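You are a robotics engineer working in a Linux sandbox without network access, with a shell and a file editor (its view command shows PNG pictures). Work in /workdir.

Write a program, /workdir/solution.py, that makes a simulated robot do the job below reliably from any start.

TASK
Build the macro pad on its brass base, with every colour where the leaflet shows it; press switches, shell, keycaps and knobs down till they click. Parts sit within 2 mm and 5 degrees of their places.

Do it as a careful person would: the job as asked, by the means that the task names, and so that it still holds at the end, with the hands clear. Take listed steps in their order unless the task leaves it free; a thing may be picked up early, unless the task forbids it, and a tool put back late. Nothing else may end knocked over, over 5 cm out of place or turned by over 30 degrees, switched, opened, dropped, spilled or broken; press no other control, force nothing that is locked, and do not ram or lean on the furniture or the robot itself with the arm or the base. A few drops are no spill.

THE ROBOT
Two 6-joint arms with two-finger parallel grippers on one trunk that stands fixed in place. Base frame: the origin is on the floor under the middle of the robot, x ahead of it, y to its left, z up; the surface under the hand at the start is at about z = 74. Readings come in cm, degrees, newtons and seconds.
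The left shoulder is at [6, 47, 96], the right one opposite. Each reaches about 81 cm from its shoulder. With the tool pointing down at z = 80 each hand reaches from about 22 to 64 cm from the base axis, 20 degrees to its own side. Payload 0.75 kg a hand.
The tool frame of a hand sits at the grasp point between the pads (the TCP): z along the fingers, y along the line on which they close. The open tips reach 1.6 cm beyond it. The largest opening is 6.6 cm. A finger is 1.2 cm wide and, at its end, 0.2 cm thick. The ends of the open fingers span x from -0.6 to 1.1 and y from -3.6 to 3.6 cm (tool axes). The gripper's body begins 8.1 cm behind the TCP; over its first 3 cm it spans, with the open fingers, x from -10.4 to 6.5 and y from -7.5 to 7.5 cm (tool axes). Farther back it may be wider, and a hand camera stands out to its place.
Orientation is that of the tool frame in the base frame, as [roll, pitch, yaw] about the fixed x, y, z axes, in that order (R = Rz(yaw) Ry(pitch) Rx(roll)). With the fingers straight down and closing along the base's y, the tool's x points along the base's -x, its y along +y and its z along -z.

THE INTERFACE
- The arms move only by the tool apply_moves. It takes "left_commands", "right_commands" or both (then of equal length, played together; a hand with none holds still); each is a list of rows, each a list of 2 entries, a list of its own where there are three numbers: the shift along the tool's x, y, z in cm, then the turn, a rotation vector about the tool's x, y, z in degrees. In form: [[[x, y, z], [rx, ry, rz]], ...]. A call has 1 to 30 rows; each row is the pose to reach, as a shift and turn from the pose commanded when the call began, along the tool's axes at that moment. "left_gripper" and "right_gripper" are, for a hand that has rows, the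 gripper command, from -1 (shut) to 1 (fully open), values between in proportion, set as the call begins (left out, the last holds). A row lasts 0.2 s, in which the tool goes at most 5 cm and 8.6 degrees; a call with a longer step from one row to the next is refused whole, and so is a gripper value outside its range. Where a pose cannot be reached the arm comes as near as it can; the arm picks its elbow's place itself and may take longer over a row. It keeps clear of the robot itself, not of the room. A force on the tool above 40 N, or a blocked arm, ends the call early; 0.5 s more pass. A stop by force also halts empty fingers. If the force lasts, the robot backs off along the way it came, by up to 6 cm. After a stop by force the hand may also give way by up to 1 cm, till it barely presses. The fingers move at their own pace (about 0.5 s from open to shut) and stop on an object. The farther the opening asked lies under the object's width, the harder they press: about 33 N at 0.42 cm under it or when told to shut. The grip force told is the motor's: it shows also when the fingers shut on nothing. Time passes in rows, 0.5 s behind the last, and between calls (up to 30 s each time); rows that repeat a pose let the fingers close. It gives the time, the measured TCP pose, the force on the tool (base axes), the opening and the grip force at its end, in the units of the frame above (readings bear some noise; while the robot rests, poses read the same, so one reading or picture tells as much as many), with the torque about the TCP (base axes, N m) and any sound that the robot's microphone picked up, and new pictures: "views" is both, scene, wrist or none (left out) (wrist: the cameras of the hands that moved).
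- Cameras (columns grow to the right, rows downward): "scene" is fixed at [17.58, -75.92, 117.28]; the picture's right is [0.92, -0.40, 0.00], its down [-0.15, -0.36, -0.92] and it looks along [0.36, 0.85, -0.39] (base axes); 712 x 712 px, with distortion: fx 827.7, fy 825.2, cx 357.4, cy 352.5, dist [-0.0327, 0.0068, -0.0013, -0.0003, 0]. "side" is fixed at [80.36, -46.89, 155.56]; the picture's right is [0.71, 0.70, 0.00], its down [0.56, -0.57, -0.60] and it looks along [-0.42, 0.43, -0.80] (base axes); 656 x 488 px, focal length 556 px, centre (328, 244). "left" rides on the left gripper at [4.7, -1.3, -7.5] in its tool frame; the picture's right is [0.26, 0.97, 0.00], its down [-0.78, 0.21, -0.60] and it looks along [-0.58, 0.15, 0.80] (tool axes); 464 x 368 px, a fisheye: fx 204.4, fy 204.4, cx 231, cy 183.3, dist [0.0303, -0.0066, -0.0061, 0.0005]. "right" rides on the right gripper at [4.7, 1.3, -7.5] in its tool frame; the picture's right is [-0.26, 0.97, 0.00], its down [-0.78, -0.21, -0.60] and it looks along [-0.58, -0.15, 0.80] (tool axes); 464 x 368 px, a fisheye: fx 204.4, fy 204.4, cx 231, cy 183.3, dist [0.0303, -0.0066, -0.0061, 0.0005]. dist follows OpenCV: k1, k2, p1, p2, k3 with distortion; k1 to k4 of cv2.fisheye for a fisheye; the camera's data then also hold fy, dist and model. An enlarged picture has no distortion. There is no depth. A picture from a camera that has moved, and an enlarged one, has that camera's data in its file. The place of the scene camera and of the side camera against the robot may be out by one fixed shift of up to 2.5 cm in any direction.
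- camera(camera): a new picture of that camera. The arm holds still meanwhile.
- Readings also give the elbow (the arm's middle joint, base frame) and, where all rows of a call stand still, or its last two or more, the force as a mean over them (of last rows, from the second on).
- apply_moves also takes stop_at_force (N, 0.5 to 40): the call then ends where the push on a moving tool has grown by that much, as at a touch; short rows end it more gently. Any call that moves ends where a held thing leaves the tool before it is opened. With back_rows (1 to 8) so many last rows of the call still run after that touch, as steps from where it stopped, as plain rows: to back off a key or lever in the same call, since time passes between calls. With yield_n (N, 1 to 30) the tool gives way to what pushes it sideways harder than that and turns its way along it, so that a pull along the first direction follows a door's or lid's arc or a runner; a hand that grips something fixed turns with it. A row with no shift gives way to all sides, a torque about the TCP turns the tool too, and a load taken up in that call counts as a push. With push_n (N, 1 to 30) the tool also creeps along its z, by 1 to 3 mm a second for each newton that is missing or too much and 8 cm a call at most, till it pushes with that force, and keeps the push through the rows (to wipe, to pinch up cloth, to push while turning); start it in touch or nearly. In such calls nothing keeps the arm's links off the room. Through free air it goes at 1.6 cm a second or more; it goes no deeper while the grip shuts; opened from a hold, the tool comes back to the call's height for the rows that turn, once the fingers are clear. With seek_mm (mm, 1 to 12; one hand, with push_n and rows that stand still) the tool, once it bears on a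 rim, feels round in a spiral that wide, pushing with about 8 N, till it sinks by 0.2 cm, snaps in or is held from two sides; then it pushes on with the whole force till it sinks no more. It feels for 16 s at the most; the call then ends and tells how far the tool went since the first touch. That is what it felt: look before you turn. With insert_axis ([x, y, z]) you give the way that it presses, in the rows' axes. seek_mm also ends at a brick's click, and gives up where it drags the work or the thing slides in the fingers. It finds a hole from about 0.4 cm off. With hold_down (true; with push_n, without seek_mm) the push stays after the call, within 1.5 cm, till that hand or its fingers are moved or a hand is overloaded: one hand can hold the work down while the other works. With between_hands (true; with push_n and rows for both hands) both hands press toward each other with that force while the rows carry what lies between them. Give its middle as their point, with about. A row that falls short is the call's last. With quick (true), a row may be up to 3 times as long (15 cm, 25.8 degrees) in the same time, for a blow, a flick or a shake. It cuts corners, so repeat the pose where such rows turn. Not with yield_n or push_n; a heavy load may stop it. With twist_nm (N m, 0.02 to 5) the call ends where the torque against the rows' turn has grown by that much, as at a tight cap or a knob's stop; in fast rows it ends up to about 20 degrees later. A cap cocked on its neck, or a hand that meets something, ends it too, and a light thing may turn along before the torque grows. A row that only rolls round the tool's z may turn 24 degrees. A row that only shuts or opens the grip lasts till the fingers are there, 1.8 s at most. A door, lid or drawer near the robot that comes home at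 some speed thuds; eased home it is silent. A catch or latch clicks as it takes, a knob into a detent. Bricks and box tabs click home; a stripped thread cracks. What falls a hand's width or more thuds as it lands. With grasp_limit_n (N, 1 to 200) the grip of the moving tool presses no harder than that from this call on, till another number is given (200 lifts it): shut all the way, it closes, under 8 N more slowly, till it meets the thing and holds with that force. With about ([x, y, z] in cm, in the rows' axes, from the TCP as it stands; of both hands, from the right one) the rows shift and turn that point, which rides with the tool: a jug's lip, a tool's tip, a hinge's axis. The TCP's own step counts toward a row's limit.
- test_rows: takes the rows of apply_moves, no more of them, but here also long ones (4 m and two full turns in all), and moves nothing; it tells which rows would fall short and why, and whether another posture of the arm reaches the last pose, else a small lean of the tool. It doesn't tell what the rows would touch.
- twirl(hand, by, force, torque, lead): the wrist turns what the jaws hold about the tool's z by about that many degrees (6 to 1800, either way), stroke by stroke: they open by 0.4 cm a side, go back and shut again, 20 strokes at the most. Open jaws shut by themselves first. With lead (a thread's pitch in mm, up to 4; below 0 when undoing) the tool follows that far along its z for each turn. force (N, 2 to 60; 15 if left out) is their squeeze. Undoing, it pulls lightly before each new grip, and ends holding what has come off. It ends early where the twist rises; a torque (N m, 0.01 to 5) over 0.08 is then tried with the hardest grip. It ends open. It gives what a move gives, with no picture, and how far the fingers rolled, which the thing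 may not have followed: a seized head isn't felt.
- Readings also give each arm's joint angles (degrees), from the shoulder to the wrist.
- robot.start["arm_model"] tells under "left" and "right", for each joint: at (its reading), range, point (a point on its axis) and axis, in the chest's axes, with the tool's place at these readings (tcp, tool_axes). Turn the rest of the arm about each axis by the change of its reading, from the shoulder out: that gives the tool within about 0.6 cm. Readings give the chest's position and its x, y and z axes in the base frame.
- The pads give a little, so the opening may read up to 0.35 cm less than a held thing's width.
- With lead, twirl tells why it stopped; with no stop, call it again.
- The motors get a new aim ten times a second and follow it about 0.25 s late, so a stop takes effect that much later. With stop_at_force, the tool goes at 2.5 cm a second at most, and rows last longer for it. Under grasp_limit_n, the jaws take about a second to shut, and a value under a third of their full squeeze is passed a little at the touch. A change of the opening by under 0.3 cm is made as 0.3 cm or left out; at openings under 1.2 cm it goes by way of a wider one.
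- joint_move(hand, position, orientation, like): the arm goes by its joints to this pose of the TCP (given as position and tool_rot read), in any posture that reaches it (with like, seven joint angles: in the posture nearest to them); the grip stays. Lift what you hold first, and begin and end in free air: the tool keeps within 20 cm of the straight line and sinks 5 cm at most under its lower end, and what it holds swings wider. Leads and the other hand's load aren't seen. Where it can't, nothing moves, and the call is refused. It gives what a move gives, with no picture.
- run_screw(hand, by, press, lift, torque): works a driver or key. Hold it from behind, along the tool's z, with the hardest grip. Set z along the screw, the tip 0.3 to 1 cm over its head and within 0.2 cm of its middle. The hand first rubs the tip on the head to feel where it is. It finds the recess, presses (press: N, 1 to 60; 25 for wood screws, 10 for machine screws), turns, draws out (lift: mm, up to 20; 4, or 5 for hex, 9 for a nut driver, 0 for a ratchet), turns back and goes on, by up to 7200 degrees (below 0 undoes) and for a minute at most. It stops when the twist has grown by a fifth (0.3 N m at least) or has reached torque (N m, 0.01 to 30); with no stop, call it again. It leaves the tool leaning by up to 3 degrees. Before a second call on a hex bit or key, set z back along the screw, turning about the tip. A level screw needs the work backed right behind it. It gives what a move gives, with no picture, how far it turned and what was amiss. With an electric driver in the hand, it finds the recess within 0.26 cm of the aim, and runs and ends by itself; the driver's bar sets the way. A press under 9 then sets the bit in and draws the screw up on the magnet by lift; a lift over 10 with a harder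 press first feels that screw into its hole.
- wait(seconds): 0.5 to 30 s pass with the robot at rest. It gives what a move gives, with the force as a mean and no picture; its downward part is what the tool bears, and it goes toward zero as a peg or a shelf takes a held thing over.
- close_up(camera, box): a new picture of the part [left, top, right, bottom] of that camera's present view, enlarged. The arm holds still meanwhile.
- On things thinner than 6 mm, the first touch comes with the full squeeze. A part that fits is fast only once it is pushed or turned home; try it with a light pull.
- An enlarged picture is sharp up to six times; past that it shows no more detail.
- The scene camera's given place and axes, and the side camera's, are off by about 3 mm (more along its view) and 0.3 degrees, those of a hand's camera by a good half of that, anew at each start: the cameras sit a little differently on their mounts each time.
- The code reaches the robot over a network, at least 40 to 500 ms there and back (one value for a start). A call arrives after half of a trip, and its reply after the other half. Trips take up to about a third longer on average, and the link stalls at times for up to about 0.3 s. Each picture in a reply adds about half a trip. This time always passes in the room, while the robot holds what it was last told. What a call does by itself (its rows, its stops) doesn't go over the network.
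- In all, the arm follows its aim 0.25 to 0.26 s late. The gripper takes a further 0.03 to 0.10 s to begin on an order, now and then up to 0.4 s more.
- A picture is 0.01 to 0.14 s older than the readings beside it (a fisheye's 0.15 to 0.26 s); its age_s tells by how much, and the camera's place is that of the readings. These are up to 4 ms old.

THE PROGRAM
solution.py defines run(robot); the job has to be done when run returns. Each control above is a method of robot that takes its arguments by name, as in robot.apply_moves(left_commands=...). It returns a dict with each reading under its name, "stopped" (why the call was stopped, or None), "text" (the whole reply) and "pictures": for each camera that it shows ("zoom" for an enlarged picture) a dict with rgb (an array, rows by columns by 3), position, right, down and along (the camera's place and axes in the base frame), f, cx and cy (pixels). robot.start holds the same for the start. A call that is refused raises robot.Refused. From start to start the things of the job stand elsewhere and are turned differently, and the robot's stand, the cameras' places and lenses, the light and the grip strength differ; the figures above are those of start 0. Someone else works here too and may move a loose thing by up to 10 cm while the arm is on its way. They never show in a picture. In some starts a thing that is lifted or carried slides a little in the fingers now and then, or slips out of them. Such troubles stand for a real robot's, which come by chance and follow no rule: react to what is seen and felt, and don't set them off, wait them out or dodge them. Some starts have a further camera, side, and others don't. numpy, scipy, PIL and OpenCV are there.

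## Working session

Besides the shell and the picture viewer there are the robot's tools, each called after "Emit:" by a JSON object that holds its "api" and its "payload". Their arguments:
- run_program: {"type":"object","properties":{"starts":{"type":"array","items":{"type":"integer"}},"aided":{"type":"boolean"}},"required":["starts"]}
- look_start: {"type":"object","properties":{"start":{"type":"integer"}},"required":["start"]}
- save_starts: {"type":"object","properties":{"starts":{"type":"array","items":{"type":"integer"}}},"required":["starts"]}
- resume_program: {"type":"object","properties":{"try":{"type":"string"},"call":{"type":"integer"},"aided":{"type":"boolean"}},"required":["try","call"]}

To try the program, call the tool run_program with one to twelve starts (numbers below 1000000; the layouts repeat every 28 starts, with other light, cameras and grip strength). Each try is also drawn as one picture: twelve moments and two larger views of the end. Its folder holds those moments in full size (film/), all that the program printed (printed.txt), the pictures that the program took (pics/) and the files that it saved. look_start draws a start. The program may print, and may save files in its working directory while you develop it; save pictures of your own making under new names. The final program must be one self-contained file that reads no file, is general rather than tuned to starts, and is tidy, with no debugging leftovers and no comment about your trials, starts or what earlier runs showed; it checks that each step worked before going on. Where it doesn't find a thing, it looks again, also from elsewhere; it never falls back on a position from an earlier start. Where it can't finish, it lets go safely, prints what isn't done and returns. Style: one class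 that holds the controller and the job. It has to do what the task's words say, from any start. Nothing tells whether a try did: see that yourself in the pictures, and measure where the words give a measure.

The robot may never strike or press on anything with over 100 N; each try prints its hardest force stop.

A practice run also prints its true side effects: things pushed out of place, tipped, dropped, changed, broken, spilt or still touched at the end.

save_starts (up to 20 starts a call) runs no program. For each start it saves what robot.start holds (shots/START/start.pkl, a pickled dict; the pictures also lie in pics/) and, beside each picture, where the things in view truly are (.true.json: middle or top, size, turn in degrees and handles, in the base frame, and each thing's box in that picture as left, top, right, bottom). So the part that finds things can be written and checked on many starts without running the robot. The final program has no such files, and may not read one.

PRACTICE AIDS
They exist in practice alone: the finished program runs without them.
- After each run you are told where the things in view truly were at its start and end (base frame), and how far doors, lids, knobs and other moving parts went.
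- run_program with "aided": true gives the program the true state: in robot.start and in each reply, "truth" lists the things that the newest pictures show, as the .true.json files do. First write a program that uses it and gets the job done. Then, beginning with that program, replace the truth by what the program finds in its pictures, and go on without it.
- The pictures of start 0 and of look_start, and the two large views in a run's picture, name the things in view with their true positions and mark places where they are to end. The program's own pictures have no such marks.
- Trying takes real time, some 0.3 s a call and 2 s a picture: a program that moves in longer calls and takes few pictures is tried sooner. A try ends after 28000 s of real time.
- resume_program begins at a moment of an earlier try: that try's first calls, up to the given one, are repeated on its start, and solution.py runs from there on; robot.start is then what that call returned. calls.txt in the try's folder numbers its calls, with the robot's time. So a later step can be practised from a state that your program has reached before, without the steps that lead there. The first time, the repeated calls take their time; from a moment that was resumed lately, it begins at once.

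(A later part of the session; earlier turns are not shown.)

```bash
cd /workdir && sed -n 1,360p src/40_builder.py
```

```text
# ---------------------------------------------------------------- the job

TABLE = 74.0
TRAVEL = TABLE + 8.5
WORKPLACE = frame((28.4, -1.7, TABLE), (0, 0, -90))         # both hands reach the pad here, pointing down
LOOKOUTS = [(x, y) for x in (30, 43, 55) for y in (-6, 10, 25, 40)]     # of the left hand; the right one mirrors them
TIP = np.array([0.385, 0.0, 1.52])                          # middle of the fingertips in the tool frame
OPEN = 6.6
WRIST = 20.0                                                # how far the wrist lies behind the tool
REACH = 57.3                                                # farthest that a wrist works from its shoulder
TRIES = 6

# A joint comes to rest this far (degrees) behind its command: the middle and half the width of its friction band.
LAG = np.array([-0.06, -1.15, -0.3, 0.0, 0.0, 0.0])
BAND = np.array([0.11, 1.25, 0.3, 0.15, 0.27, 0.2])
SHAKE = np.array([0.4, 0, 0, 0.8, 1.0, 0.8])
STIFFNESS = np.array([4.3, 4.3, 4.3, 2.1, 2.1, 2.1])        # N m per degree
SHOULDER, ELBOW, SPIN = 1, 2, 5
PRECISION = np.array([0.015, 0.015, 0.2, 0.7, 0.7, 0.3])    # how nearly a fine step should meet its pose

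Trouble = RuntimeError


def grasp(tips, turn, lean=0):
    """Tool pose with the fingertips at a point, the camera's side at a yaw, and the wrist leaning to that side."""
    return frame(tips, (0, 0, turn)) @ frame(turn=(0, lean, 0)) @ DOWN @ frame(-TIP)


class PadBuilder:
    """Drags the base to where both hands reach it, builds the pad there, and puts pad and trays back.

    One Kalman filter holds the places of all things and the error of each hand's readings.
    """

    def __init__(self, robot):
        self.robot = robot
        self.left, self.right = self.hands = [self.new_hand(name) for name in ("left", "right")]
        self.things = things_of_the_job()
        self.pad, self.case_tray, self.key_tray, *self.parts = self.things
        for k, item in enumerate(self.hands + self.things):
            item.block = slice(6 * k, 6 * k + 6)
        self.doubt = np.kron(np.eye(2 + len(self.things)), doubt_of(0.4, 3))
        self.home = None
        self.snaps = 0
        self.read(robot.start)

    # ------------------------------------------------------------ readings and frames

    def new_hand(self, name):
        start = self.robot.start
        tool, eye = tool_of(start, name), view_of(start["pictures"][name])
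        return SimpleNamespace(name=name, side=1 if name == "left" else -1, chain=chain_of(start, name),
                               command=tool, rest=np.zeros(6), eye=eye, lens=inv(tool) @ eye.T,
                               mount=inv(tool) @ eye.T, error=np.zeros(6), looked=tool, white=None,
                               held=None, grip=None, hold=None)

    def read(self, reply):
        for hand in self.hands:
            hand.tool = tool_of(reply, hand.name)
            joints = np.array(reply[hand.name + "_joint angles"])[JOINTS]
            exact = backward(hand.chain, hand.tool, joints)
            hand.joints = joints if exact is None else exact
            hand.opening = reply[hand.name + "_gripper_width"]
        self.snaps += sum(line.startswith("heard") and ("snap" in line or "click" in line)
                          for line in reply["text"].splitlines())

    def call(self, control, **arguments):
        try:
            reply = getattr(self.robot, control)(**arguments)
        except self.robot.Refused as refusal:
            raise Trouble(f"{control} was refused: {refusal}") from refusal
        if "left_position" in reply:
            self.read(reply)
        return reply

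    def other(self, hand):
        return self.right if hand is self.left else self.left

    def hand_for(self, thing):
        return self.right if thing.small or thing is self.key_tray else self.left

    @staticmethod
    def bearing(hand, p):
        out = p - hand.chain.points[SHOULDER]
        return frame(turn=(0, 0, np.degrees(np.arctan2(out[1], out[0]))))

    def corrected(self, hand, T, sign=1):
        """Where the tool truly is when it reads T; with sign -1, what it reads when it truly is at T."""
        out = frame(turn=apply(self.bearing(hand, T[:3, 3]), sign * hand.error[3:])) @ T
        out[:3, 3] = T[:3, 3] + sign * hand.error[:3]
        return out

    def where(self, hand):
        return self.corrected(hand, hand.tool)

    def posture(self, hand, goal):
        """Joint angles that put the tool truly at a pose, or None if it is out of reach."""
        goal = self.corrected(hand, goal, -1)
        waist = yaw_of(self.bearing(hand, goal[:3, 3]))
        spin = wrap(waist + 180 - yaw_of(goal))
        joints = backward(hand.chain, goal, np.array([-hand.side * waist, 30, 80, 0, 70, -hand.side * spin]))
        low, high = hand.chain.limits.T
        return joints if joints is not None and (low + 2 < joints).all() and (joints < high - 2).all() else None

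    def reaches(self, hand, goal):
        """Whether a hand can work at a pose, with room left for corrections."""
        if apart(apply(goal, (0, 0, -WRIST)), hand.chain.points[SHOULDER]) > REACH:
            return False
        joints = self.posture(hand, goal)
        return joints is not None and abs(joints[SPIN]) < 165

    # ------------------------------------------------------------ moving

    def send(self, hand, aims, opening=None, rest=2, **options):
        """Leads the commanded pose through a list of joint angles, and lets the arm come to rest."""
        path, last = [], hand.command
        for aim in aims:
            T = forward(hand.chain, np.clip(aim, *(hand.chain.limits + (0.3, -0.3)).T))[0]
            n = steps_for(last, T, 4.8, 8.3)
            path += [between(last, T, i / n) for i in range(1, n)] + [T]
            last = T
        path += [last] * rest
        if opening is not None:
            options[hand.name + "_gripper"] = float(np.clip(2 * opening / OPEN - 1, -1, 1))
        while path:
            rows = [inv(hand.command) @ T for T in path[:30]]
            options[hand.name + "_commands"] = [[T[:3, 3].tolist(), turn_of(T).tolist()] for T in rows]
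            reply = self.call("apply_moves", **options)
            hand.command, path = path[len(rows) - 1], path[30:]
            if reply["stopped"]:
                hand.command = hand.tool
                raise Trouble(reply["stopped"])

    def slack(self, hand):
        """How far each joint's command leads it, from the middle of its friction band."""
        aim = backward(hand.chain, hand.command, hand.joints)
        return np.zeros(6) if aim is None else aim - hand.joints - LAG

    def follow(self, hand, path, **options):
        """Runs through joint angles, commanding each joint ahead by its friction."""
        way, aims = self.slack(hand) / BAND, []
        for last, joints in zip([hand.joints] + path, path):
            way = np.clip(way + (joints - last) / 0.05, -1, 1)
            aims.append(joints + LAG + way * BAND)
        self.send(hand, aims, **options)

    def line(self, hand, goal, step=2.0, **options):
        """Moves the tool straight to a pose, `step` cm at a time."""
        start, goal = hand.tool, self.corrected(hand, goal, -1)
        n, path = steps_for(start, goal, step, 3 * step), [hand.joints]
        for i in range(n):
            path.append(backward(hand.chain, between(start, goal, (i + 1) / n), path[-1]))
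            if path[-1] is None:
                raise Trouble("a place is out of reach")
        self.follow(hand, path[1:], **options)

    def swing(self, hand, goal, **options):
        """Moves the tool to a pose by its joints, starting and ending gently and not dipping on the way."""
        end = self.posture(hand, goal)
        if end is None:
            raise Trouble("a place is out of reach")
        n, path = int(np.ceil(np.max(np.abs(end - hand.joints) / (2.5, 2.5, 4, 5, 5, 5)))) + 1, []
        for share in (1 - np.cos(np.pi * np.arange(1, n + 1) / n)) / 2:
            joints = hand.joints + share * (end - hand.joints)
            T = forward(hand.chain, joints)[0]
            T[2, 3] = max(T[2, 3], (1 - share) * hand.tool[2, 3] + share * (goal[2, 3] - hand.error[2]))
            raised = backward(hand.chain, T, joints)
            path.append(joints if raised is None else raised)
        self.follow(hand, path, **options)

    def rise(self, hand, by, step=0.7):
        self.line(hand, shifted(self.where(hand), (0, 0, by)), step)

    def travel(self, hand, goal, **options):
        """Goes to a pose over the top of everything."""
        if self.where(hand)[2, 3] < TRAVEL - 0.5:
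            self.rise(hand, TRAVEL - self.where(hand)[2, 3], 1.5)
        self.swing(hand, shifted(goal, (0, 0, max(TRAVEL - goal[2, 3], 0))), **options)
        if goal[2, 3] < TRAVEL:
            self.line(hand, goal, 1.5)

    def jump(self, hand, goal):
        """Goes to a pose in free air by the robot's own joint move, which also sets the commanded pose anew."""
        joints = self.posture(hand, goal)
        joints = hand.joints if joints is None else joints
        goal = forward(hand.chain, joints)[0]
        angles = Rotation.from_matrix(goal[:3, :3]).as_euler("xyz", degrees=True)
        self.call("joint_move", hand=hand.name, position=goal[:3, 3].tolist(), orientation=angles.tolist(),
                  like=np.insert(joints, 2, 0).tolist())
        hand.command = goal

    @staticmethod
    def parking(hand):
        return grasp((31, 33 * hand.side, TABLE + 17), 90 * hand.side)

    def park(self, hand):
        if np.linalg.norm(gap(hand.tool, self.parking(hand))[:3]) > 4:
            self.travel(hand, self.parking(hand))

    def fingers(self, hand, opening, **options):
        self.send(hand, [], opening=opening, rest=4, **options)

    def creep(self, hand, miss, shake=1.0):
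        """Makes one small step, never upward. The sticky elbow stays if it can, and a fading shake frees the wrist."""
        miss = miss / PRECISION
        rates = forward(hand.chain, hand.joints)[1] / PRECISION[:, None]
        step = np.insert(np.linalg.lstsq(np.delete(rates, ELBOW, 1), miss, rcond=None)[0], ELBOW, 0)
        if np.abs(miss - rates @ step).max() > 2:
            step = np.linalg.lstsq(rates, miss, rcond=None)[0]
        slack = np.where(SHAKE * shake > 0, hand.rest, self.slack(hand))
        if step[SHOULDER] > 0.05:
            slack[SHOULDER] = max(slack[SHOULDER], 0.55)
        else:
            step[SHOULDER], slack[SHOULDER] = 0, min(slack[SHOULDER], 0.3)
        aim = hand.joints + LAG + slack + step
        self.send(hand, [aim + SHAKE * shake * share for share in (1, -0.7, 0.4, 0)], rest=1)
        hand.rest += 0.3 * (shake == 1) * (np.clip(self.slack(hand), -0.3, 0.3) - hand.rest)

    def lower(self, hand, goal, height=0.0, within=0.05, shake=1.0):
        """Lets the tool down till it stands at a height over a pose, or bears on something. Gives the height reached."""
        stalls = trims = 0
        for _ in range(25):
            miss = gap(self.where(hand), goal)
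            above = -miss[2] - height
            trims += above < 0.08
            if stalls >= 2 or trims > 4 or (above < 0.08 and np.hypot(*miss[:2]) < within):
                break
            drop = np.clip(above, 0, max(0.3, above / 2)) * (above > 0.08)
            z = hand.tool[2, 3]
            self.creep(hand, np.r_[0.9 * miss[:2], -drop, 0.7 * miss[3:]], shake)
            stalls = (stalls + 1) * (drop > 0 and z - hand.tool[2, 3] < 0.25 * drop)
        return self.where(hand)[2, 3] - goal[2, 3]

    def bear(self, hand, force):
        """Pushes straight down from where the tool is: each joint is led ahead by its share of the load."""
        give = -np.degrees(forward(hand.chain, hand.joints)[1][2]) / 100 * force / STIFFNESS
        slack = self.slack(hand)
        lead = give + BAND * np.sign(give) * (np.abs(give) > 0.05)
        self.send(hand, [hand.joints + LAG + slack + (lead - slack) * share for share in (1 / 3, 2 / 3, 1)])

    def relax(self, hand):
        """Leads every joint to where it stands, so that the tool presses on nothing."""
        self.send(hand, [hand.joints + LAG])

    # ------------------------------------------------------------ measuring

    def picture(self, hand, box=None):
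        """A view from a hand's camera, whole or enlarged, set at the camera's true place."""
        if box is None:
            view = view_of(self.call("camera", camera=hand.name)["pictures"][hand.name])
        else:
            view = view_of(self.call("close_up", camera=hand.name, box=[float(b) for b in box])["pictures"]["zoom"])
        view.reading = view.T @ inv(hand.lens)
        view.T = self.corrected(hand, view.reading) @ hand.mount
        return view

    def in_the_way(self, hand):
        """The hand's own fingers and what they hold."""
        tool = self.where(hand)
        held = [(hand.held.form, tool @ hand.grip)] if hand.held else []
        return [(finger_shape(max(hand.opening - 0.1, 0)), tool)] + held

    def close_ups(self, hand, form, pose, others, margin, most=3):
        """Enlarged views that together show what the camera can see of a shape."""
        eye = hand.eye
        eye.T = self.where(hand) @ hand.mount
        pixels = seen_edges(eye, form, pose, others, 1.0).pixels
        if len(pixels) < 8:
            return []
        spare = margin * eye.f[0] / np.linalg.norm(pose[:3, 3] - eye.T[:3, 3])
        along = pixels[:, np.argmax(np.ptp(pixels, axis=0))]
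        count = int(min(most, np.ceil(np.ptp(along) / 130)))
        share = np.minimum((along - along.min()) / np.ptp(along) * count, count - 1).astype(int)
        size, views = np.array(eye.rgb.shape[1::-1]), []
        for k in np.unique(share):
            low, high = pixels[share == k].min(0), pixels[share == k].max(0)
            half = np.clip((high - low).max() / 2 + spare, 39, 110)
            middle = np.clip((low + high) / 2, half, size - half)
            views.append(self.picture(hand, np.r_[middle - half, middle + half]))
        return views

    def match(self, hand, thing, views, pose, doubt, others, most=6):
        """The best of a few fits of a thing to views; `ok` tells whether its shape and colour are there."""
        fits = []
        while len(fits) < 2 or (len(fits) < most and max(f.score for f in fits) < thing.good + 0.1):
            fits.append(fit(views, thing.form, pose, doubt, others, len(fits)))
        found = max(fits, key=lambda f: f.score)
        found.ok = found.score > thing.good
        if found.ok and thing.small:
            colours = [each.colour for each in self.things if each.kind == thing.kind]
            found.ok = colour_seen(views, thing, found.pose, hand.white, others, colours) == thing.colour
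        if not thing.period:
            found.pose = found.pose @ frame(turn=(0, 0, yaw_of(pose) - yaw_of(found.pose)))
        return found

    def suppose(self, thing, pose, shift, turn):
        """Forgets what was known of a thing's place, for a new guess that may be off by about these amounts."""
        thing.pose = pose
        self.doubt[thing.block] = self.doubt[:, thing.block] = 0
        self.doubt[thing.block, thing.block] = doubt_of(shift, turn)

    def expect(self, hand, thing):
        """How all errors bear on where a hand's camera sees a thing, and the covariance of that."""
        way = gap(hand.looked, hand.tool)
        self.doubt[hand.block, hand.block] += doubt_of(0.016, 0.05) * (np.linalg.norm(way[:3]) + np.linalg.norm(way[3:]) / 10)
        hand.looked, p = hand.tool, self.where(hand)[:3, 3]
        effect = np.zeros((6, len(self.doubt)))
        effect[:, thing.block] = np.eye(6)
        effect[:, hand.block] = -lever(inv(thing.pose) @ frame(p))
        effect[:, hand.block][:, 3:] = effect[:, hand.block][:, 3:] @ self.bearing(hand, p)[:3, :3]
        return effect, effect @ self.doubt @ effect.T + doubt_of(0.02, 0.15)

    def learn(self, hand, thing, found):
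        """Shares what a fit has shown between the hand's error and the places of the things."""
        effect, doubt = self.expect(hand, thing)
        gain = self.doubt @ effect.T @ np.linalg.inv(doubt)
        change = gain @ change_of(inv(thing.pose) @ found.pose)
        self.doubt -= gain @ (doubt - found.doubt) @ gain.T
        for each in self.hands:
            each.error += change[each.block]
        for each in self.things:
            if each.pose is not None:
                each.pose = each.pose @ frame(*change[each.block].reshape(2, 3))

    def measure(self, hand, thing):
        """Looks closely at a thing where it should be. Tells whether it is there."""
        doubt, others = self.expect(hand, thing)[1], self.in_the_way(hand)
        views = self.close_ups(hand, thing.form, thing.pose, others, 0.3 + 2.5 * np.sqrt(doubt[:2, :2].max()))
        found = self.match(hand, thing, views, thing.pose, doubt, others)
        if found.ok:
            self.learn(hand, thing, found)
        return found.ok

    def insist(self, hand, thing):
        thing.known = self.measure(hand, thing)
        if not thing.known:
            raise Trouble(f"the {thing.name} isn't where it was")

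    def measure_grip(self, hand):
        """Finds how the held part sits in the fingers."""
        tool, part = self.where(hand), hand.held
        others = self.in_the_way(hand)[:1]
        views = self.close_ups(hand, part.form, tool @ hand.grip, others, 0.5, 2)
        for view in views:
            view.T = tool @ hand.mount
        for doubt in doubt_of(0.1, 1.3), doubt_of((0.35, 0.1, 0.35), (2, 8, 2)):
            found = self.match(hand, part, views, tool @ hand.grip, doubt, others)
            if found.ok:
                hand.grip = inv(tool) @ found.pose
                return
        raise Trouble(f"the {part.name} doesn't sit in the fingers as it should")

    def find_fingers(self, hand):
        """Learns how the camera sits on the hand from the outline of the fingers."""
        self.fingers(hand, 3.0)
        view = self.picture(hand, (140, 90, 324, 274))
        found = fit([view], finger_shape(hand.opening), view.T @ inv(hand.mount), doubt_of(0.2, 0.2))
        if found.score > 0.35:
            hand.mount = inv(found.pose) @ view.T
```

```bash
cd /workdir && sed -n 360,700p src/40_builder.py; cat dev/hook.py tmp/full.py
```

```text
    # ------------------------------------------------------------ finding

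    def look_out(self, hand, middle):
        """A whole view with a point of the table in the part that the fingers leave free, if the arm gets there."""
        for lean in (10, 20, 30, 40):
            goal = self.bearing(hand, middle) @ grasp((0, 0, 0), 180, lean)
            goal[:3, 3] = middle - goal[:3, :3] @ (hand.mount[:3, 3] + (-4, 0, 32))
            joints = self.posture(hand, goal)
            if joints is not None and joints[ELBOW] > 25:
                self.park(self.other(hand))
                self.travel(hand, goal, opening=None if hand.held else OPEN)
                view = self.picture(hand)
                hand.white = table_tone(view, middle, self.in_the_way(hand))
                return view
        return None

    def confirm(self, hand, thing, guess):
        """Checks a sighting in enlarged views, every way round that the thing may lie, and notes its place."""
        def suppose(pose):
            stands = not thing.rest
            tilt = 0.05 if stands else 1 if thing.small else 3
            self.suppose(thing, levelled(pose, TABLE + thing.rest), (5, 5, 0.02 if stands else 0.5), (tilt, tilt, 10))

        suppose(guess)
        prior, others = self.expect(hand, thing)[1], self.in_the_way(hand)
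        views = self.close_ups(hand, thing.form, guess, others, 1.5)
        turns = {self.case_tray.kind: (0, 90), "board": (0, 180), "plate": (0, 180), "shell": (0, 180)}
        fits = []
        for turn in turns.get(thing.kind, (0,)):
            pose = guess @ frame(turn=(0, 0, turn))
            if thing is self.pad or 0 < thing.period < 360:
                period = min(thing.period, 180)
                pose = pose @ frame(turn=(0, 0, period * np.round(wrap(yaw_of(WORKPLACE) - yaw_of(pose)) / period)))
            elif not thing.period:
                pose = frame(pose[:3, 3]) @ frame(turn=turn_of(WORKPLACE))
            ray = apply(inv(pose), hand.eye.T[:3, 3])
            doubt = doubt_of((0.3, 0.3, 0.05), (*np.sqrt(prior.diagonal()[3:5]), 6 if thing.small else 2))
            doubt[:3, :3] += np.outer(ray, ray) / ray[2] ** 2 * prior[2, 2]
            fits.append(self.match(hand, thing, views, pose, doubt, others, 3))
        found = max(fits, key=lambda f: f.score)
        if found.ok:
            suppose(found.pose)
            self.learn(hand, thing, found)
        return found.ok

    def search(self, hand, things, near):
        """Looks for things round a point, and then from the other lookouts, the nearest first."""
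        lookouts = sorted([(x, hand.side * y) for x, y in LOOKOUTS], key=lambda p: apart(p, near))
        for middle in [np.array([*p[:2], TABLE]) for p in [near] + lookouts]:
            missing = [thing for thing in things if not thing.known]
            view = self.look_out(hand, middle) if missing else None
            if view is None:
                continue
            seen = [(score, thing, inv(view.T) @ pose) for thing in missing
                    for score, pose in sightings(view, thing, middle, hand.white, self.in_the_way(hand))]
            for _, thing, pose in sorted(seen, key=lambda sighting: -sighting[0]):
                pose, last = self.corrected(hand, view.reading) @ hand.mount @ pose, thing.pose
                if not thing.known and not self.taken(pose, thing):
                    thing.known = self.confirm(hand, thing, pose)
                    thing.pose = thing.pose if thing.known else last

    def taken(self, pose, thing):
        """Whether a place is known to be that of another part."""
        return any(part.known and part.small == thing.small and apart(part.pose[:3, 3], pose[:3, 3]) < 1.2
                   for part in self.parts)

    def find(self, hand, thing):
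        """Makes sure that a thing's place is known."""
        near = (50, 20 * hand.side * (thing is not self.pad)) if thing.pose is None else thing.pose[:3, 3]
        self.search(hand, [thing], near)
        if not thing.known and not self.other(hand).held:
            self.search(self.other(hand), [thing], near)
        if not thing.known:
            raise Trouble(f"the {thing.name} is nowhere to be seen")

    # ------------------------------------------------------------ gripping

    def holds(self, hand, thing):
        """The ways to hold a thing, each as a cost, the tool's pose in the thing's frame and the width between the fingers."""
        turn, (hx, hy) = 90 + 90 * hand.side, thing.half
        if thing is self.pad:
            return [(0.01 * (along + lean), grasp((-hand.side * along, 0, thing.tips), turn, lean), 2 * hy)
                    for along in (0, 4, 7) for lean in (0, 10, 18, 26)]
        if thing is self.case_tray or thing is self.key_tray:
            rim = [(0.02 * abs(x), grasp((x, 0.15 - hy, thing.tips), turn), 0.3) for x in range(-8, 9)]
            rails = [(0.1 + 0.002 * abs(y), grasp((x, y, thing.tips), -90), 0.6) for x in (-5, 5) for y in range(-9, 5)]
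            return rim + rails * (thing is self.case_tray)
        return [(0.01 * abs(along) + 0.3 * higher + 0.02 * (flip > 0), grasp((along, 0, thing.tips + higher), turn + flip), 2 * hy)
                for along in ((0,) if thing.small else (0, -1.5, 1.5, -3, 3))
                for higher in (0, 0.2, 0.35) for flip in (0, 180)]

    def choose_hold(self, hand, thing, goal):
        """The hold that leaves the open fingers most clear of other things, within reach here and at a goal, or None."""
        around = [each for each in self.things if each is not thing and each.known and each is not self.other(hand).held]
        ranked = []
        for cost, grip, width in self.holds(hand, thing):
            opening, tool = min(width + (1.2 if width > 1 else 2.2), OPEN), thing.pose @ grip
            tips = apply(tool, [TIP + (x * (0.5 + 0.35 * up), side * (opening / 2 + y * (0.2 + 0.45 * up)), -up)
                                for x in (-1, 0, 1) for side in (-1, 1) for y in (0, 1) for up in (0, 0.8, 1.6, 2.4)])
            clear = min([tips[:, 2].min() - TABLE] + [clearance(each.form, apply(inv(each.pose), tips)) for each in around])
            ranked.append(SimpleNamespace(cost=cost - min(clear, 0.25 if width > 1 else 1.0), grip=grip, width=width, opening=opening))
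        ranked.sort(key=lambda hold: hold.cost)
        return next((hold for hold in ranked if all(self.reaches(hand, T @ hold.grip) for T in (thing.pose, goal))), None)

    def seize(self, hand, thing, hold):
        """Brings the fingers round a thing, looking at it twice on the way down, and shuts them."""
        clear = max(thing.top - thing.tips, 0)
        self.park(self.other(hand))
        self.travel(hand, shifted(thing.pose @ hold.grip, (0, 0, clear + 2.5)), opening=hold.opening)
        self.insist(hand, thing)
        if apart(self.where(hand)[:3, 3], (thing.pose @ hold.grip)[:3, 3]) > 0.5:
            self.line(hand, shifted(thing.pose @ hold.grip, (0, 0, clear + 2)), 0.6)
        self.lower(hand, thing.pose @ hold.grip, clear + 0.6, 0.2)
        self.insist(hand, thing)
        if self.lower(hand, thing.pose @ hold.grip, 0, 0.08) > 0.4:
            raise Trouble(f"the fingers don't get round the {thing.name}")
        self.fingers(hand, 0, grasp_limit_n=thing.squeeze)
        if not max(hold.width - 0.4, 0.1) < hand.opening < hold.width + 0.15:
            thing.known = False
            raise Trouble(f"the grip on the {thing.name} missed")
        hand.held, hand.grip, hand.hold = thing, inv(self.where(hand)) @ thing.pose, hold

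    def let_go(self, hand):
        """Opens the fingers round what they hold, and lifts them clear."""
        self.relax(hand)
        thing, hand.held = hand.held, None
        pose = self.where(hand) @ hand.grip
        if thing.rest:
            self.suppose(thing, pose, 0.2, 2)
        else:
            self.suppose(thing, levelled(pose, TABLE), (0.3, 0.3, 0.02), (0.05, 0.05, 1.5))
        self.fingers(hand, min(hand.hold.opening, hand.hold.width + 0.9))
        self.rise(hand, 3)

    def drag(self, hand, thing, stops):
        """Slides the pad or a tray over the table through level poses, and sees where it has got to."""
        hold = self.choose_hold(hand, thing, stops[-1])
        if hold is None:
            raise Trouble(f"the {thing.name} is out of reach")
        self.seize(hand, thing, hold)
        for stop in stops:
            self.line(hand, shifted(stop, (0, 0, 0.05)) @ inv(hand.grip), 0.9)
        self.let_go(hand)
        self.insist(hand, thing)

    # ------------------------------------------------------------ bringing things within reach

    def move_pad(self, goal):
        """Drags the pad to a pose, passing between the trays only straight toward or away from the robot."""
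        near, far = sorted((self.pad.pose[:3, 3], goal[:3, 3]), key=lambda p: p[0])
        corner = frame((near[0] + 3, far[1], TABLE), turn_of(goal))
        hand = min(self.hands, key=lambda hand: (hand.held is not None, apart(far, hand.chain.points[SHOULDER]) - hand.side))
        self.drag(hand, self.pad, [corner, goal] if far[0] > corner[0, 3] else [goal])

    def haul(self, tray, by):
        """Slides a tray by a step, with all that lies on it."""
        hand = self.hand_for(tray)
        self.find(hand, tray)
        start, riders = tray.pose, [part for part in self.parts if self.tray_under(part) is tray]
        try:
            self.drag(hand, tray, [shifted(start, by)])
        finally:
            tray.hauled += tray.pose[:3, 3] - start[:3, 3]
            for part in riders:
                part.pose, part.known = tray.pose @ inv(start) @ part.pose, False
        self.search(hand, riders, tray.pose[:3, 3])

    def tray_under(self, part):
        for tray in self.case_tray, self.key_tray:
            if part.known and tray.pose is not None and (np.abs(apply(inv(tray.pose), part.pose[:3, 3])[:2]) < tray.half).all():
                return tray
        return None

    def bring_near(self, hand, part):
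        """Hauls the tray under a part toward the robot till the hand reaches all that lies on it."""
        tray = self.tray_under(part)
        if tray is None:
            raise Trouble(f"the {part.name} is out of reach")
        way = unit(np.array([-1.0, -(tray is self.key_tray), 0]))
        places = [each.pose[:3, 3] for each in self.parts if self.tray_under(each) is tray]
        for length in np.arange(2, 16, 0.5):
            if max(apart(p + length * way, hand.chain.points[SHOULDER]) for p in places) < REACH - 1.5:
                break
        self.haul(tray, length * way)

    # ------------------------------------------------------------ building

    def over(self, part, tips):
        """Tool pose with the fingertips at a point of a part that is in its place."""
        return self.pad.pose @ part.place @ grasp(tips, 90 + 90 * self.hand_for(part).side)

    def pick(self, hand, part):
        self.find(hand, part)
        if self.choose_hold(hand, part, self.pad.pose @ part.place) is None:
            self.bring_near(hand, part)
            self.find(hand, part)
        hold = self.choose_hold(hand, part, self.pad.pose @ part.place)
        if hold is None:
            raise Trouble(f"the {part.name} is out of reach")
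        self.seize(hand, part, hold)
        self.rise(hand, 3)
        self.measure_grip(hand)

    def insert(self, hand, part):
        """Carries the held part over its place on the pad and lets it down as far as it slides."""
        def goal(height=0.0):
            return shifted(self.pad.pose @ part.place @ inv(hand.grip), (0, 0, height))

        self.park(self.other(hand))
        self.travel(hand, goal(part.entry + 2.5) @ frame((0, -2 if part.small else -4, 0)))
        self.measure_grip(hand)
        self.insist(hand, self.pad)
        self.line(hand, goal(part.entry + 1.5), 0.6)
        self.measure_grip(hand)
        self.measure(hand, self.pad)
        self.lower(hand, goal(), part.entry + 0.1, 0.04)
        if self.lower(hand, goal(), 0.2 * (part.kind == "switch"), 0.2, 0.5) > part.free:
            raise Trouble(f"the {part.name} doesn't slide into its place")

    def press(self, hand, snaps, most):
        """Presses ever harder till a snap is heard."""
        for force in range(8, most + 1, 6):
            if self.snaps == snaps:
                self.bear(hand, force)

    def tap(self, hand, part, snaps):
        """Presses a part that lies in its place with the shut fingertips."""
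        goal = self.over(part, part.button)
        if apart(self.where(hand)[:3, 3], goal[:3, 3]) > 0.5:
            self.line(hand, shifted(goal, (0, 0, 2)), 0.6)
        self.fingers(hand, 0, grasp_limit_n=200)
        self.lower(hand, goal, 0.55)
        self.lower(hand, goal, 0, 0.2)
        self.press(hand, snaps, 26)
        self.relax(hand)
        self.rise(hand, 3)

    def sits(self, hand, part):
        """Looks at a part on the pad. Tells whether it is in its place, or gives None if it can't be made out."""
        pad = SimpleNamespace(**{**vars(self.pad), "form": shape(self.pad.form, moved(part.form, part.place))})
        place, others = self.pad.pose @ part.place, self.in_the_way(hand)
        views = self.close_ups(hand, pad.form, self.pad.pose, others, 0.5)
        whole = self.match(hand, pad, views, self.pad.pose, self.expect(hand, self.pad)[1], others)
        place, others = whole.pose @ part.place, others + [(self.pad.form, whole.pose)]
        found = self.match(hand, part, views, place, doubt_of((0.1, 0.1, 0.2), 1.5), others)
        if not (whole.ok and found.ok):
            return None
        off = np.abs(change_of(inv(place) @ found.pose))
        return off[:2].max() < 0.2 and off[2] < 0.25 and off[3:].max() < 5

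    def assemble(self, part):
        """Takes a part and puts it in its place on the pad."""
        hand = self.hand_for(part)
        self.find(hand, self.pad)
        if not all(self.reaches(self.hand_for(each), self.over(each, (0, 0, each.tips))) for each in self.parts):
            self.home = self.pad.pose if self.home is None else self.home
            self.move_pad(WORKPLACE)
        if hand.held is None:
            self.pick(hand, part)
        snaps = self.snaps
        self.insert(hand, part)
        if part.kind != "switch":
            self.press(hand, snaps, 20 if part.button else 8)
        self.let_go(hand)
        if part.button and self.snaps == snaps:
            self.tap(hand, part, snaps)
        if self.sits(hand, part) is False or (part.button and self.snaps == snaps):
            raise Trouble(f"the {part.name} isn't home")
        self.pad.form = shape(self.pad.form, moved(part.form, part.place))
        if not part.small:
            self.pad.colour, self.pad.face = part.colour, part.seat + part.face
        self.pad.top = max(self.pad.top, part.seat + part.top)
        self.parts.remove(part)
        part.known = False

    def recover(self, hand):
        """Gets a hand into free air after a mishap. It keeps a part only if that is still well in its fingers."""
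        thing = hand.held
        if thing and thing.rest and hand.opening > hand.hold.width - 0.4:
            self.relax(hand)
        elif thing:
            self.let_go(hand)
            thing.known = False
        elif self.where(hand)[2, 3] < TRAVEL - 1:
            self.relax(hand)
            self.fingers(hand, min(hand.opening + 1, OPEN))
        if self.where(hand)[2, 3] < TRAVEL + 3:
            self.rise(hand, TRAVEL + 4 - self.where(hand)[2, 3])
            self.jump(hand, self.where(hand))

    def persist(self, step, *arguments):
        """Tries a step till it works."""
        for tries_left in range(TRIES - 1, -1, -1):
            try:
                return step(*arguments)
            except Trouble as trouble:
                print(f"{trouble}; " + ("trying again" if tries_left else "giving up"))
                for hand in self.hands:
                    self.recover(hand)
                if not tries_left:
                    raise

    def wake(self):
        """Brings each hand to its own side, the one that is farther over first."""
        for hand in sorted(self.hands, key=lambda hand: -hand.side * hand.tool[1, 3]):
            self.jump(hand, self.parking(hand))
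            self.find_fingers(hand)

    def survey(self):
        self.find(self.left, self.pad)
        for tray in self.case_tray, self.key_tray:
            hand = self.hand_for(tray)
            self.search(hand, [tray], self.pad.pose[:3, 3] + (0, 25 * hand.side, 0))
            near = (tray if tray.known else self.pad).pose[:3, 3]
            self.search(hand, [part for part in self.parts if self.hand_for(part) is hand], near)

    def put_back(self, thing):
        if thing is self.pad:
            self.find(self.left, thing)
            if self.home is not None and apart(thing.pose[:3, 3], self.home[:3, 3]) > 1.5:
                self.move_pad(self.home)
        elif np.linalg.norm(thing.hauled) > 1.5:
            self.haul(thing, -thing.hauled)

    def run(self):
        self.persist(self.wake)
        self.persist(self.survey)
        for part in list(self.parts):
            self.persist(self.assemble, part)
        for thing in self.case_tray, self.key_tray, self.pad:
            self.persist(self.put_back, thing)
        for hand in self.hands:
            self.park(hand)


import pickle, time, traceback
np.set_printoptions(precision=2,suppress=True,linewidth=220)
LOG=open('log.txt','w',buffering=1)
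def say(*a): print(*a,file=LOG)
def draw(v,items,others=(),k=1):
    im=cv2.resize(v.rgb[...,::-1],None,fx=k,fy=k,interpolation=cv2.INTER_CUBIC)
    for i,(form,pose) in enumerate(items):
        s=seen_edges(v,form,pose,list(others)+[it for j,it in enumerate(items) if j!=i],4.0)
        for p in s.pixels: cv2.circle(im,tuple(np.round(((p+.5)*k-.5)*16).astype(int)),14,[(0,0,255),(255,0,255),(255,255,0)][i%3],-1,cv2.LINE_AA,4)
    return im
def p6(T): return np.r_[T[:3,3],turn_of(T@frame(turn=(0,0,-yaw_of(T))))[:2],yaw_of(T)]
class Dev(PadBuilder):
    def __init__(s,robot):
        s.n=0; s.truth={}; s.shots=0; s.t=0; s.log=[]; s.pics=0; s.depth=0; s.ctx=[]
        super().__init__(robot); s.note(robot.start)
    def note(s,r):
        held=[h.held.name for h in s.hands if h.held]
        for t in r.get('truth') or []:
            o=s.truth.get(t['name']); s.truth[t['name']]=t
            if o and 'size' in t and np.linalg.norm(np.subtract(o['centre'],t['centre']))>.45 and not any(all(w in t['name'].split() for w in n.split()) for n in held):
                say('   MOVED',s.n,t['name'],o['centre'],o['yaw'],'->',t['centre'],t['yaw'],'tilt',t['tilt'],t['foot_top_z'])
        s.t=r.get('t',s.t)
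    def call(s,control,**k):
        s.n+=1; r=super().call(control,**k); s.note(r)
        if 'left_position' in r:
            for h in s.hands: h.force=np.array(r[h.name+'_ft_force'])
            s.log.append((s.n,control,[(x.joints,x.force,x.tool,x.command) for x in s.hands]))
        for line in r['text'].split('\n'):
            if line.startswith('heard'): say('   SOUND',s.n,line[:200])
        if r.get('stopped'): say('   STOPPED',s.n,r['stopped'])
        return r
    def trd(s,name):
        for k,t in s.truth.items():
            if all(w in k.split() for w in name.split()): return t
    def true(s,name):
        t=s.trd(name); return frame((*t['centre'][:2],t['foot_top_z'][0]),(0,0,t['yaw'])) if t else None
    def err(s,thing):
        t=s.trd(thing.name)
        if not t: return ''
        return f"err {(p6(thing.pose)-p6(s.true(thing.name)))[[0,1,2,5]]} tilt {tilt_of(thing.pose):.1f}/{t['tilt']}"
    def picture(s,hand,box=None):
        v=super().picture(hand,box); s.pics+=1; v.index=s.pics; return v
    def match(s,hand,thing,views,pose,doubt,others,*a):
        t=time.process_time(); f=super().match(hand,thing,views,pose,doubt,others,*a); s.shots+=1; t=time.process_time()-t
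        if views:
            ims=[cv2.resize(draw(v,[(thing.form,f.pose)],others),(464,464)) for v in views]; cv2.imwrite(f'v{s.shots:03d}_m.jpg',np.hstack(ims),[cv2.IMWRITE_JPEG_QUALITY,85])
            pickle.dump(dict(views=[{k:x for k,x in vars(v).items() if k not in('rgb','slopes')} for v in views],form=thing.form if thing.kind=='base' else None,pose=pose,doubt=doubt,others=[p for _,p in others],opening=hand.opening,held=hand.held and hand.held.name,white=hand.white,found=f,name=thing.name,ctx=s.ctx[-1],true=s.trd(thing.name)),open(f'f{s.shots:03d}.pkl','wb'))
        say('  '*s.depth+f'[{s.n}] v{s.shots} {s.ctx[-1]} {thing.name}',p6(f.pose),'d',gap(pose,f.pose),f'{f.score:.2f} n{f.count} {t:.1f}s','' if f.ok else 'NO'); return f
    def lower(s,hand,goal,*a,**k):
        n=s.n; z=super().lower(hand,goal,*a,**k); say('  '*s.depth+f'[{s.n}] lower {s.n-n} {a}',gap(goal,s.where(hand)),hand.force,hand.opening); return z
    def bear(s,hand,force):
        z=hand.tool[2,3]; super().bear(hand,force); say('  '*s.depth+f'[{s.n}] bear {force} dz {hand.tool[2,3]-z:.2f}',hand.force,hand.opening)
    def keep(s,tag):
        d={k:v for k,v in vars(s).items() if k not in('robot','log')}
        for x in s.hands: x.eye.slopes=None
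        pickle.dump(d,open(f'state_{s.n}.pkl','wb')); say(f'== {tag}: call {s.n} t {s.t:.0f}')
def traced(name,loud):
    inner=getattr(PadBuilder,name)
    def f(s,*a,**k):
        thing=next((x for x in a if hasattr(x,'kind')),None)
        if name in('assemble','put_back'): s.keep(name+' '+thing.name)
        if loud: say('  '*s.depth+f'[{s.n}] > {name}',*[x.name for x in a if hasattr(x,'name')],*[x for x in a if isinstance(x,np.ndarray) and x.ndim==1],*[f'hold {p6(x.grip@frame(TIP)@inv(DOWN))} cost {x.cost:.2f}' for x in a if hasattr(x,'cost')])
        s.depth+=loud; s.ctx.append(name)
        try: r=inner(s,*a,**k)
        except Trouble as e:
            if not getattr(e,'told',0): e.told=1; say('  '*s.depth+f'[{s.n}] TROUBLE in {name}: {e}')
            raise
        finally: s.depth-=loud; s.ctx.pop()
        if name in('confirm','measure') and r: say('  '*s.depth+'   ',s.err(thing),'hand',a[0].error)
        if name=='seize': say('  '*s.depth+'    grip',a[0].opening,a[0].force)
        if name=='sits':
            A,B=s.true('base'),s.true(thing.name)
            say('  '*s.depth+'    SITS',r,*([p6(inv(A@thing.place)@B)[[0,1,2,5]],s.trd(thing.name)['tilt']] if A is not None and B is not None else []))
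        return r
    setattr(Dev,name,f)
for n in 'assemble put_back look_out seize drag haul insert tap recover let_go'.split():
    if hasattr(PadBuilder,n): traced(n,1)
for n in 'confirm measure measure_grip sits pick search'.split(): traced(n,0)
def resumed(robot,path):
    b=Dev.__new__(Dev); vars(b).update(pickle.load(open('/workdir/runs/'+path+'.pkl','rb'))); b.robot=robot; b.log=[]; b.pics=0; n=b.snaps; b.read(robot.start); b.snaps=n
    for t,new in zip(b.things,things_of_the_job()):
        for k,v in vars(new).items():
            if not hasattr(t,k) or (t is not b.pad and (k in KINDS[t.kind] or k in('form','place'))): setattr(t,k,v)
    return b
def guarded(b,f):
    try: f()
    except Exception: say(traceback.format_exc()); print(traceback.format_exc()[-300:])
    finally: say('END',b.n,'t',b.t,'pics',b.pics,'cpu',time.process_time()); pickle.dump(b.log,open('joints.pkl','wb'))
def run(robot):
    b=Dev(robot); guarded(b,b.run)
```

```bash
cd /workdir && ls runs | tail -5; ls runs/032* | head -30; D=$(ls -d runs/032*117*); grep -v MOVED $D/log.txt | cut -c1-200 | head -70
```

```text
031_start117
031_start119
031_start122
032_start117
032_start122
runs/032_start117:
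calls.txt
f001.pkl
f002.pkl
f003.pkl
f004.pkl
f005.pkl
f006.pkl
f007.pkl
f008.pkl
f009.pkl
f010.pkl
f011.pkl
f012.pkl
f013.pkl
f014.pkl
f015.pkl
f016.pkl
f017.pkl
f018.pkl
f019.pkl
f020.pkl
f021.pkl
f022.pkl
f023.pkl
f024.pkl
f025.pkl
f026.pkl
f027.pkl
f028.pkl
[6] > look_out left [50.  0. 74.]
[9] v1 confirm brass base [ 54.2    4.57  74.43   1.9   -1.28 -95.6 ] d [-0.13 -0.03  0.43  1.87 -1.32  2.53] 0.72 n514 0.2s 
    err [-0.3  -1.15  0.   -5.57] tilt 0.0/0 hand [ 0.    0.   -0.29 -2.24 -0.47  0.04]
[9] > look_out left [53.7  28.85 74.  ]
[13] v2 confirm black case tray [ 59.89  29.91  73.6   -0.76   0.73 -96.15] d [ 0.24  0.02 -0.4  -0.76  0.73  0.57] 0.83 n460 0.2s 
[13] v3 confirm black case tray [59.   29.87 74.09 -0.88  0.82 -6.15] d [-0.65 -0.03  0.09 -0.87  0.83  0.58] 0.56 n462 0.3s 
    err [ 0.17 -1.31 -0.01 -6.16] tilt 0.0/0 hand [ 0.    0.   -0.01 -1.39 -0.86  0.04]
[13] > look_out left [60.17 30.19 74.  ]
[16] v4 confirm silver plate [68.12 30.03 75.48 -1.03 -1.06 83.76] d [-0.14  0.1   0.28 -1.01 -1.07 -1.35] 0.62 n513 0.3s 
[16] v5 confirm silver plate [ 68.14  30.02  75.45  -0.93  -1.   -96.17] d [-0.13  0.09  0.25 -0.92 -1.01 -1.29] 0.75 n514 0.2s 
    err [ 0.03 -1.47  0.25 -6.17] tilt 1.3/0 hand [ 0.    0.   -0.01 -1.38 -0.85  0.03]
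[18] v6 confirm cream shell [52.04 31.77 75.35 -0.83 -1.12 83.86] d [-0.01 -0.04  0.15 -0.84 -1.14 -1.25] 0.69 n719 0.4s 
[18] v7 confirm cream shell [ 52.04  31.77  75.33  -0.97  -1.04 -96.14] d [-0.01 -0.04  0.13 -0.97 -1.06 -1.25] 0.90 n721 0.2s 
    err [ 0.14  0.28  0.12 -6.14] tilt 1.4/0 hand [ 0.    0.   -0.01 -1.37 -0.85  0.03]
[19] v8 confirm green board [60.05 30.91 75.37 -0.9  -0.93 83.82] d [-0.12  0.2   0.18 -0.91 -0.95 -1.29] 0.57 n434 0.3s 
[19] v9 confirm green board [ 60.06  30.9   75.34  -0.92  -1.19 -96.2 ] d [-0.11  0.2   0.15 -0.93 -1.21 -1.32] 0.79 n439 0.2s 
    err [ 0.06 -0.6   0.14 -6.2 ] tilt 1.5/0 hand [ 0.    0.   -0.02 -1.36 -0.84  0.03]
[19] > look_out right [ 53.85 -21.02  74.  ]
[24] v10 confirm black key tray [ 57.63 -23.22  73.96  -3.7   -1.59 -86.14] d [-0.07  0.25 -0.04 -3.68 -1.65 -1.92] 0.87 n438 0.2s 
    err [ 0.38  0.28 -0.    0.84] tilt 0.0/0 hand [ 0.   -0.01  0.17  4.01 -0.27 -0.06]
[24] > look_out right [ 56.98 -21.72  74.  ]
[27] v11 confirm silver knob [ 51.8  -18.52  74.42  -0.38  -0.68 -90.  ] d [-0.11 -0.18  0.02 -0.38 -0.68  0.  ] 0.63 n121 0.1s 
    err [ 0.39  0.19  0.02 -3.  ] tilt 0.7/0 hand [ 0.   -0.01  0.17  4.05 -0.25 -0.06]
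[28] v12 confirm white switch [ 61.82 -21.43  75.81   0.5   -0.38 -86.11] d [-0.35  0.02  0.61  0.46 -0.43  3.88] 0.53 n209 0.1s 
    err [0.21 0.35 0.9  0.89] tilt 0.6/0 hand [ 0.   -0.01  0.17  4.01 -0.2  -0.06]
[29] v13 confirm pink switch [ 61.65 -17.24  75.57   0.02  -0.15 -86.37] d [-0.25 -0.06  0.38  0.04 -0.21  3.63] 0.70 n199 0.2s 
    err [0.25 0.36 0.66 0.63] tilt 0.1/0 hand [ 0.   -0.01  0.17  4.   -0.19 -0.06]
[30] v14 confirm yellow keycap [ 57.52 -30.51  74.71  -0.21  -0.58 -86.59] d [-0.22  0.06  0.31 -0.19 -0.64  3.41] 0.83 n85 0.1s 
    err [0.51 0.3  0.3  0.41] tilt 0.6/0 hand [ 0.   -0.01  0.17  4.04 -0.18 -0.06]
[31] v15 confirm teal switch [ 62.21 -25.59  75.46   0.18   0.61 -86.41] d [-0.33  0.04  0.27  0.21  0.51  3.59] 0.63 n195 0.1s 
    err [0.42 0.41 0.56 0.59] tilt 0.6/0 hand [ 0.   -0.01  0.16  4.02 -0.2  -0.06]
[32] v16 confirm purple switch [ 62.39 -29.78  75.64   0.23   0.36 -86.43] d [-0.42  0.14  0.45  0.26  0.29  3.57] 0.64 n199 0.1s 
    err [0.4  0.42 0.73 0.57] tilt 0.4/0 hand [ 0.   -0.01  0.16  4.02 -0.22 -0.06]
[33] v17 confirm grey keycap [ 57.23 -26.22  74.65  -4.81  -0.15 -88.32] d [-0.25 -0.08  0.26 -4.8  -0.13  1.68] 0.60 n84 0.1s 
    err [ 0.44  0.3   0.22 -1.33] tilt 4.4/0 hand [ 0.   -0.02  0.14  4.31 -0.38 -0.07]
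[34] v18 confirm blue keycap [ 56.35 -12.89  74.91   0.25  -0.62 -86.36] d [-0.23 -0.39  0.48 -0.09 -0.67  3.65] 0.85 n77 0.1s 
    err [0.14 0.29 0.5  0.65] tilt 0.6/0 hand [ 0.   -0.02  0.14  4.28 -0.34 -0.07]
[35] v19 confirm green keycap [ 56.95 -21.61  74.67  -0.    -0.01 -86.59] d [-0.15  0.    0.28 -0.28 -0.07  3.42] 0.80 n93 0.1s 
    err [0.35 0.39 0.26 0.41] tilt 0.0/0 hand [ 0.   -0.02  0.14  4.28 -0.34 -0.07]
[36] v20 confirm red keycap [ 56.64 -17.25  74.81   0.08  -0.36 -86.36] d [-0.2  -0.18  0.41 -0.21 -0.41  3.65] 0.89 n80 0.1s 
    err [0.24 0.34 0.41 0.64] tilt 0.3/0 hand [ 0.   -0.01  0.14  4.27 -0.33 -0.07]
[37] v21 confirm orange switch [ 61.42 -12.85  75.48   0.98   0.19 -85.72] d [-0.09  0.07  0.27  0.72  0.09  4.29] 0.62 n185 0.1s 
    err [0.22 0.53 0.56 1.28] tilt 0.9/0 hand [ 0.   -0.01  0.14  4.21 -0.3  -0.07]
[38] v22 confirm gold knob [ 52.23 -25.43  74.37   0.11  -1.22 -90.  ] d [-0.06 -0.01  0.01  0.11 -1.22 -0.  ] 0.77 n113 0.1s 
    err [ 0.41  0.27 -0.02 -3.  ] tilt 1.2/0 hand [ 0.01 -0.01  0.14  4.22 -0.25 -0.07]
== assemble green board: call 38 t 48
[38] > assemble green board
  [38] > drag left brass base
    [38] > seize left brass base hold [ -7.    0.    0.5  -0.  -26.  180. ] cost 0.08
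      [43] v23 measure brass base [ 53.55   4.46  74.32  -1.39  -0.23 -95.7 ] d [-0.3   0.48  0.3  -1.39 -0.22  0.08] 0.45 n1096 1.3s NO
      [43] TROUBLE in seize: the brass base isn't where it was
[43] > recover left
[47] > recover right
== assemble green board: call 47 t 85
[47] > assemble green board
  [47] > look_out left [53.85  3.98 74.  ]
  [50] v24 confirm brass base [ 53.71   4.45  74.3    0.32  -0.44 -95.76] d [-0.14  0.2   0.3   0.33 -0.44 -0.88] 0.73 n502 0.1s 
      err [-0.45 -0.65  0.01 -5.75] tilt 0.0/0 hand [ 0.    0.   -0.29 -1.83 -0.7   0.04]
  [50] > drag left brass base
    [50] > seize left brass base hold [ -7.    0.    0.5  -0.  -18.  180. ] cost 0.00
      [54] v25 measure brass base [ 53.41   4.51  74.01  -0.96  -0.69 -95.95] d [-0.13  0.16  0.   -0.97 -0.69 -0.19] 0.48 n1148 0.9s NO
      [54] TROUBLE in seize: the brass base isn't where it was
[54] > recover left
[58] > recover right
== assemble green board: call 58 t 108
[58] > assemble green board
  [58] > look_out left [53.55  4.35 74.  ]
  [61] v26 confirm brass base [ 53.49   4.37  74.05   0.28  -0.13 -95.65] d [-0.06  0.02  0.05  0.28 -0.12 -0.77] 0.73 n494 0.1s 
      err [-0.56 -0.73  0.   -5.65] tilt 0.0/0 hand [ 0.    0.01 -0.35 -2.09 -0.78  0.04]
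  [61] > drag left brass base
```

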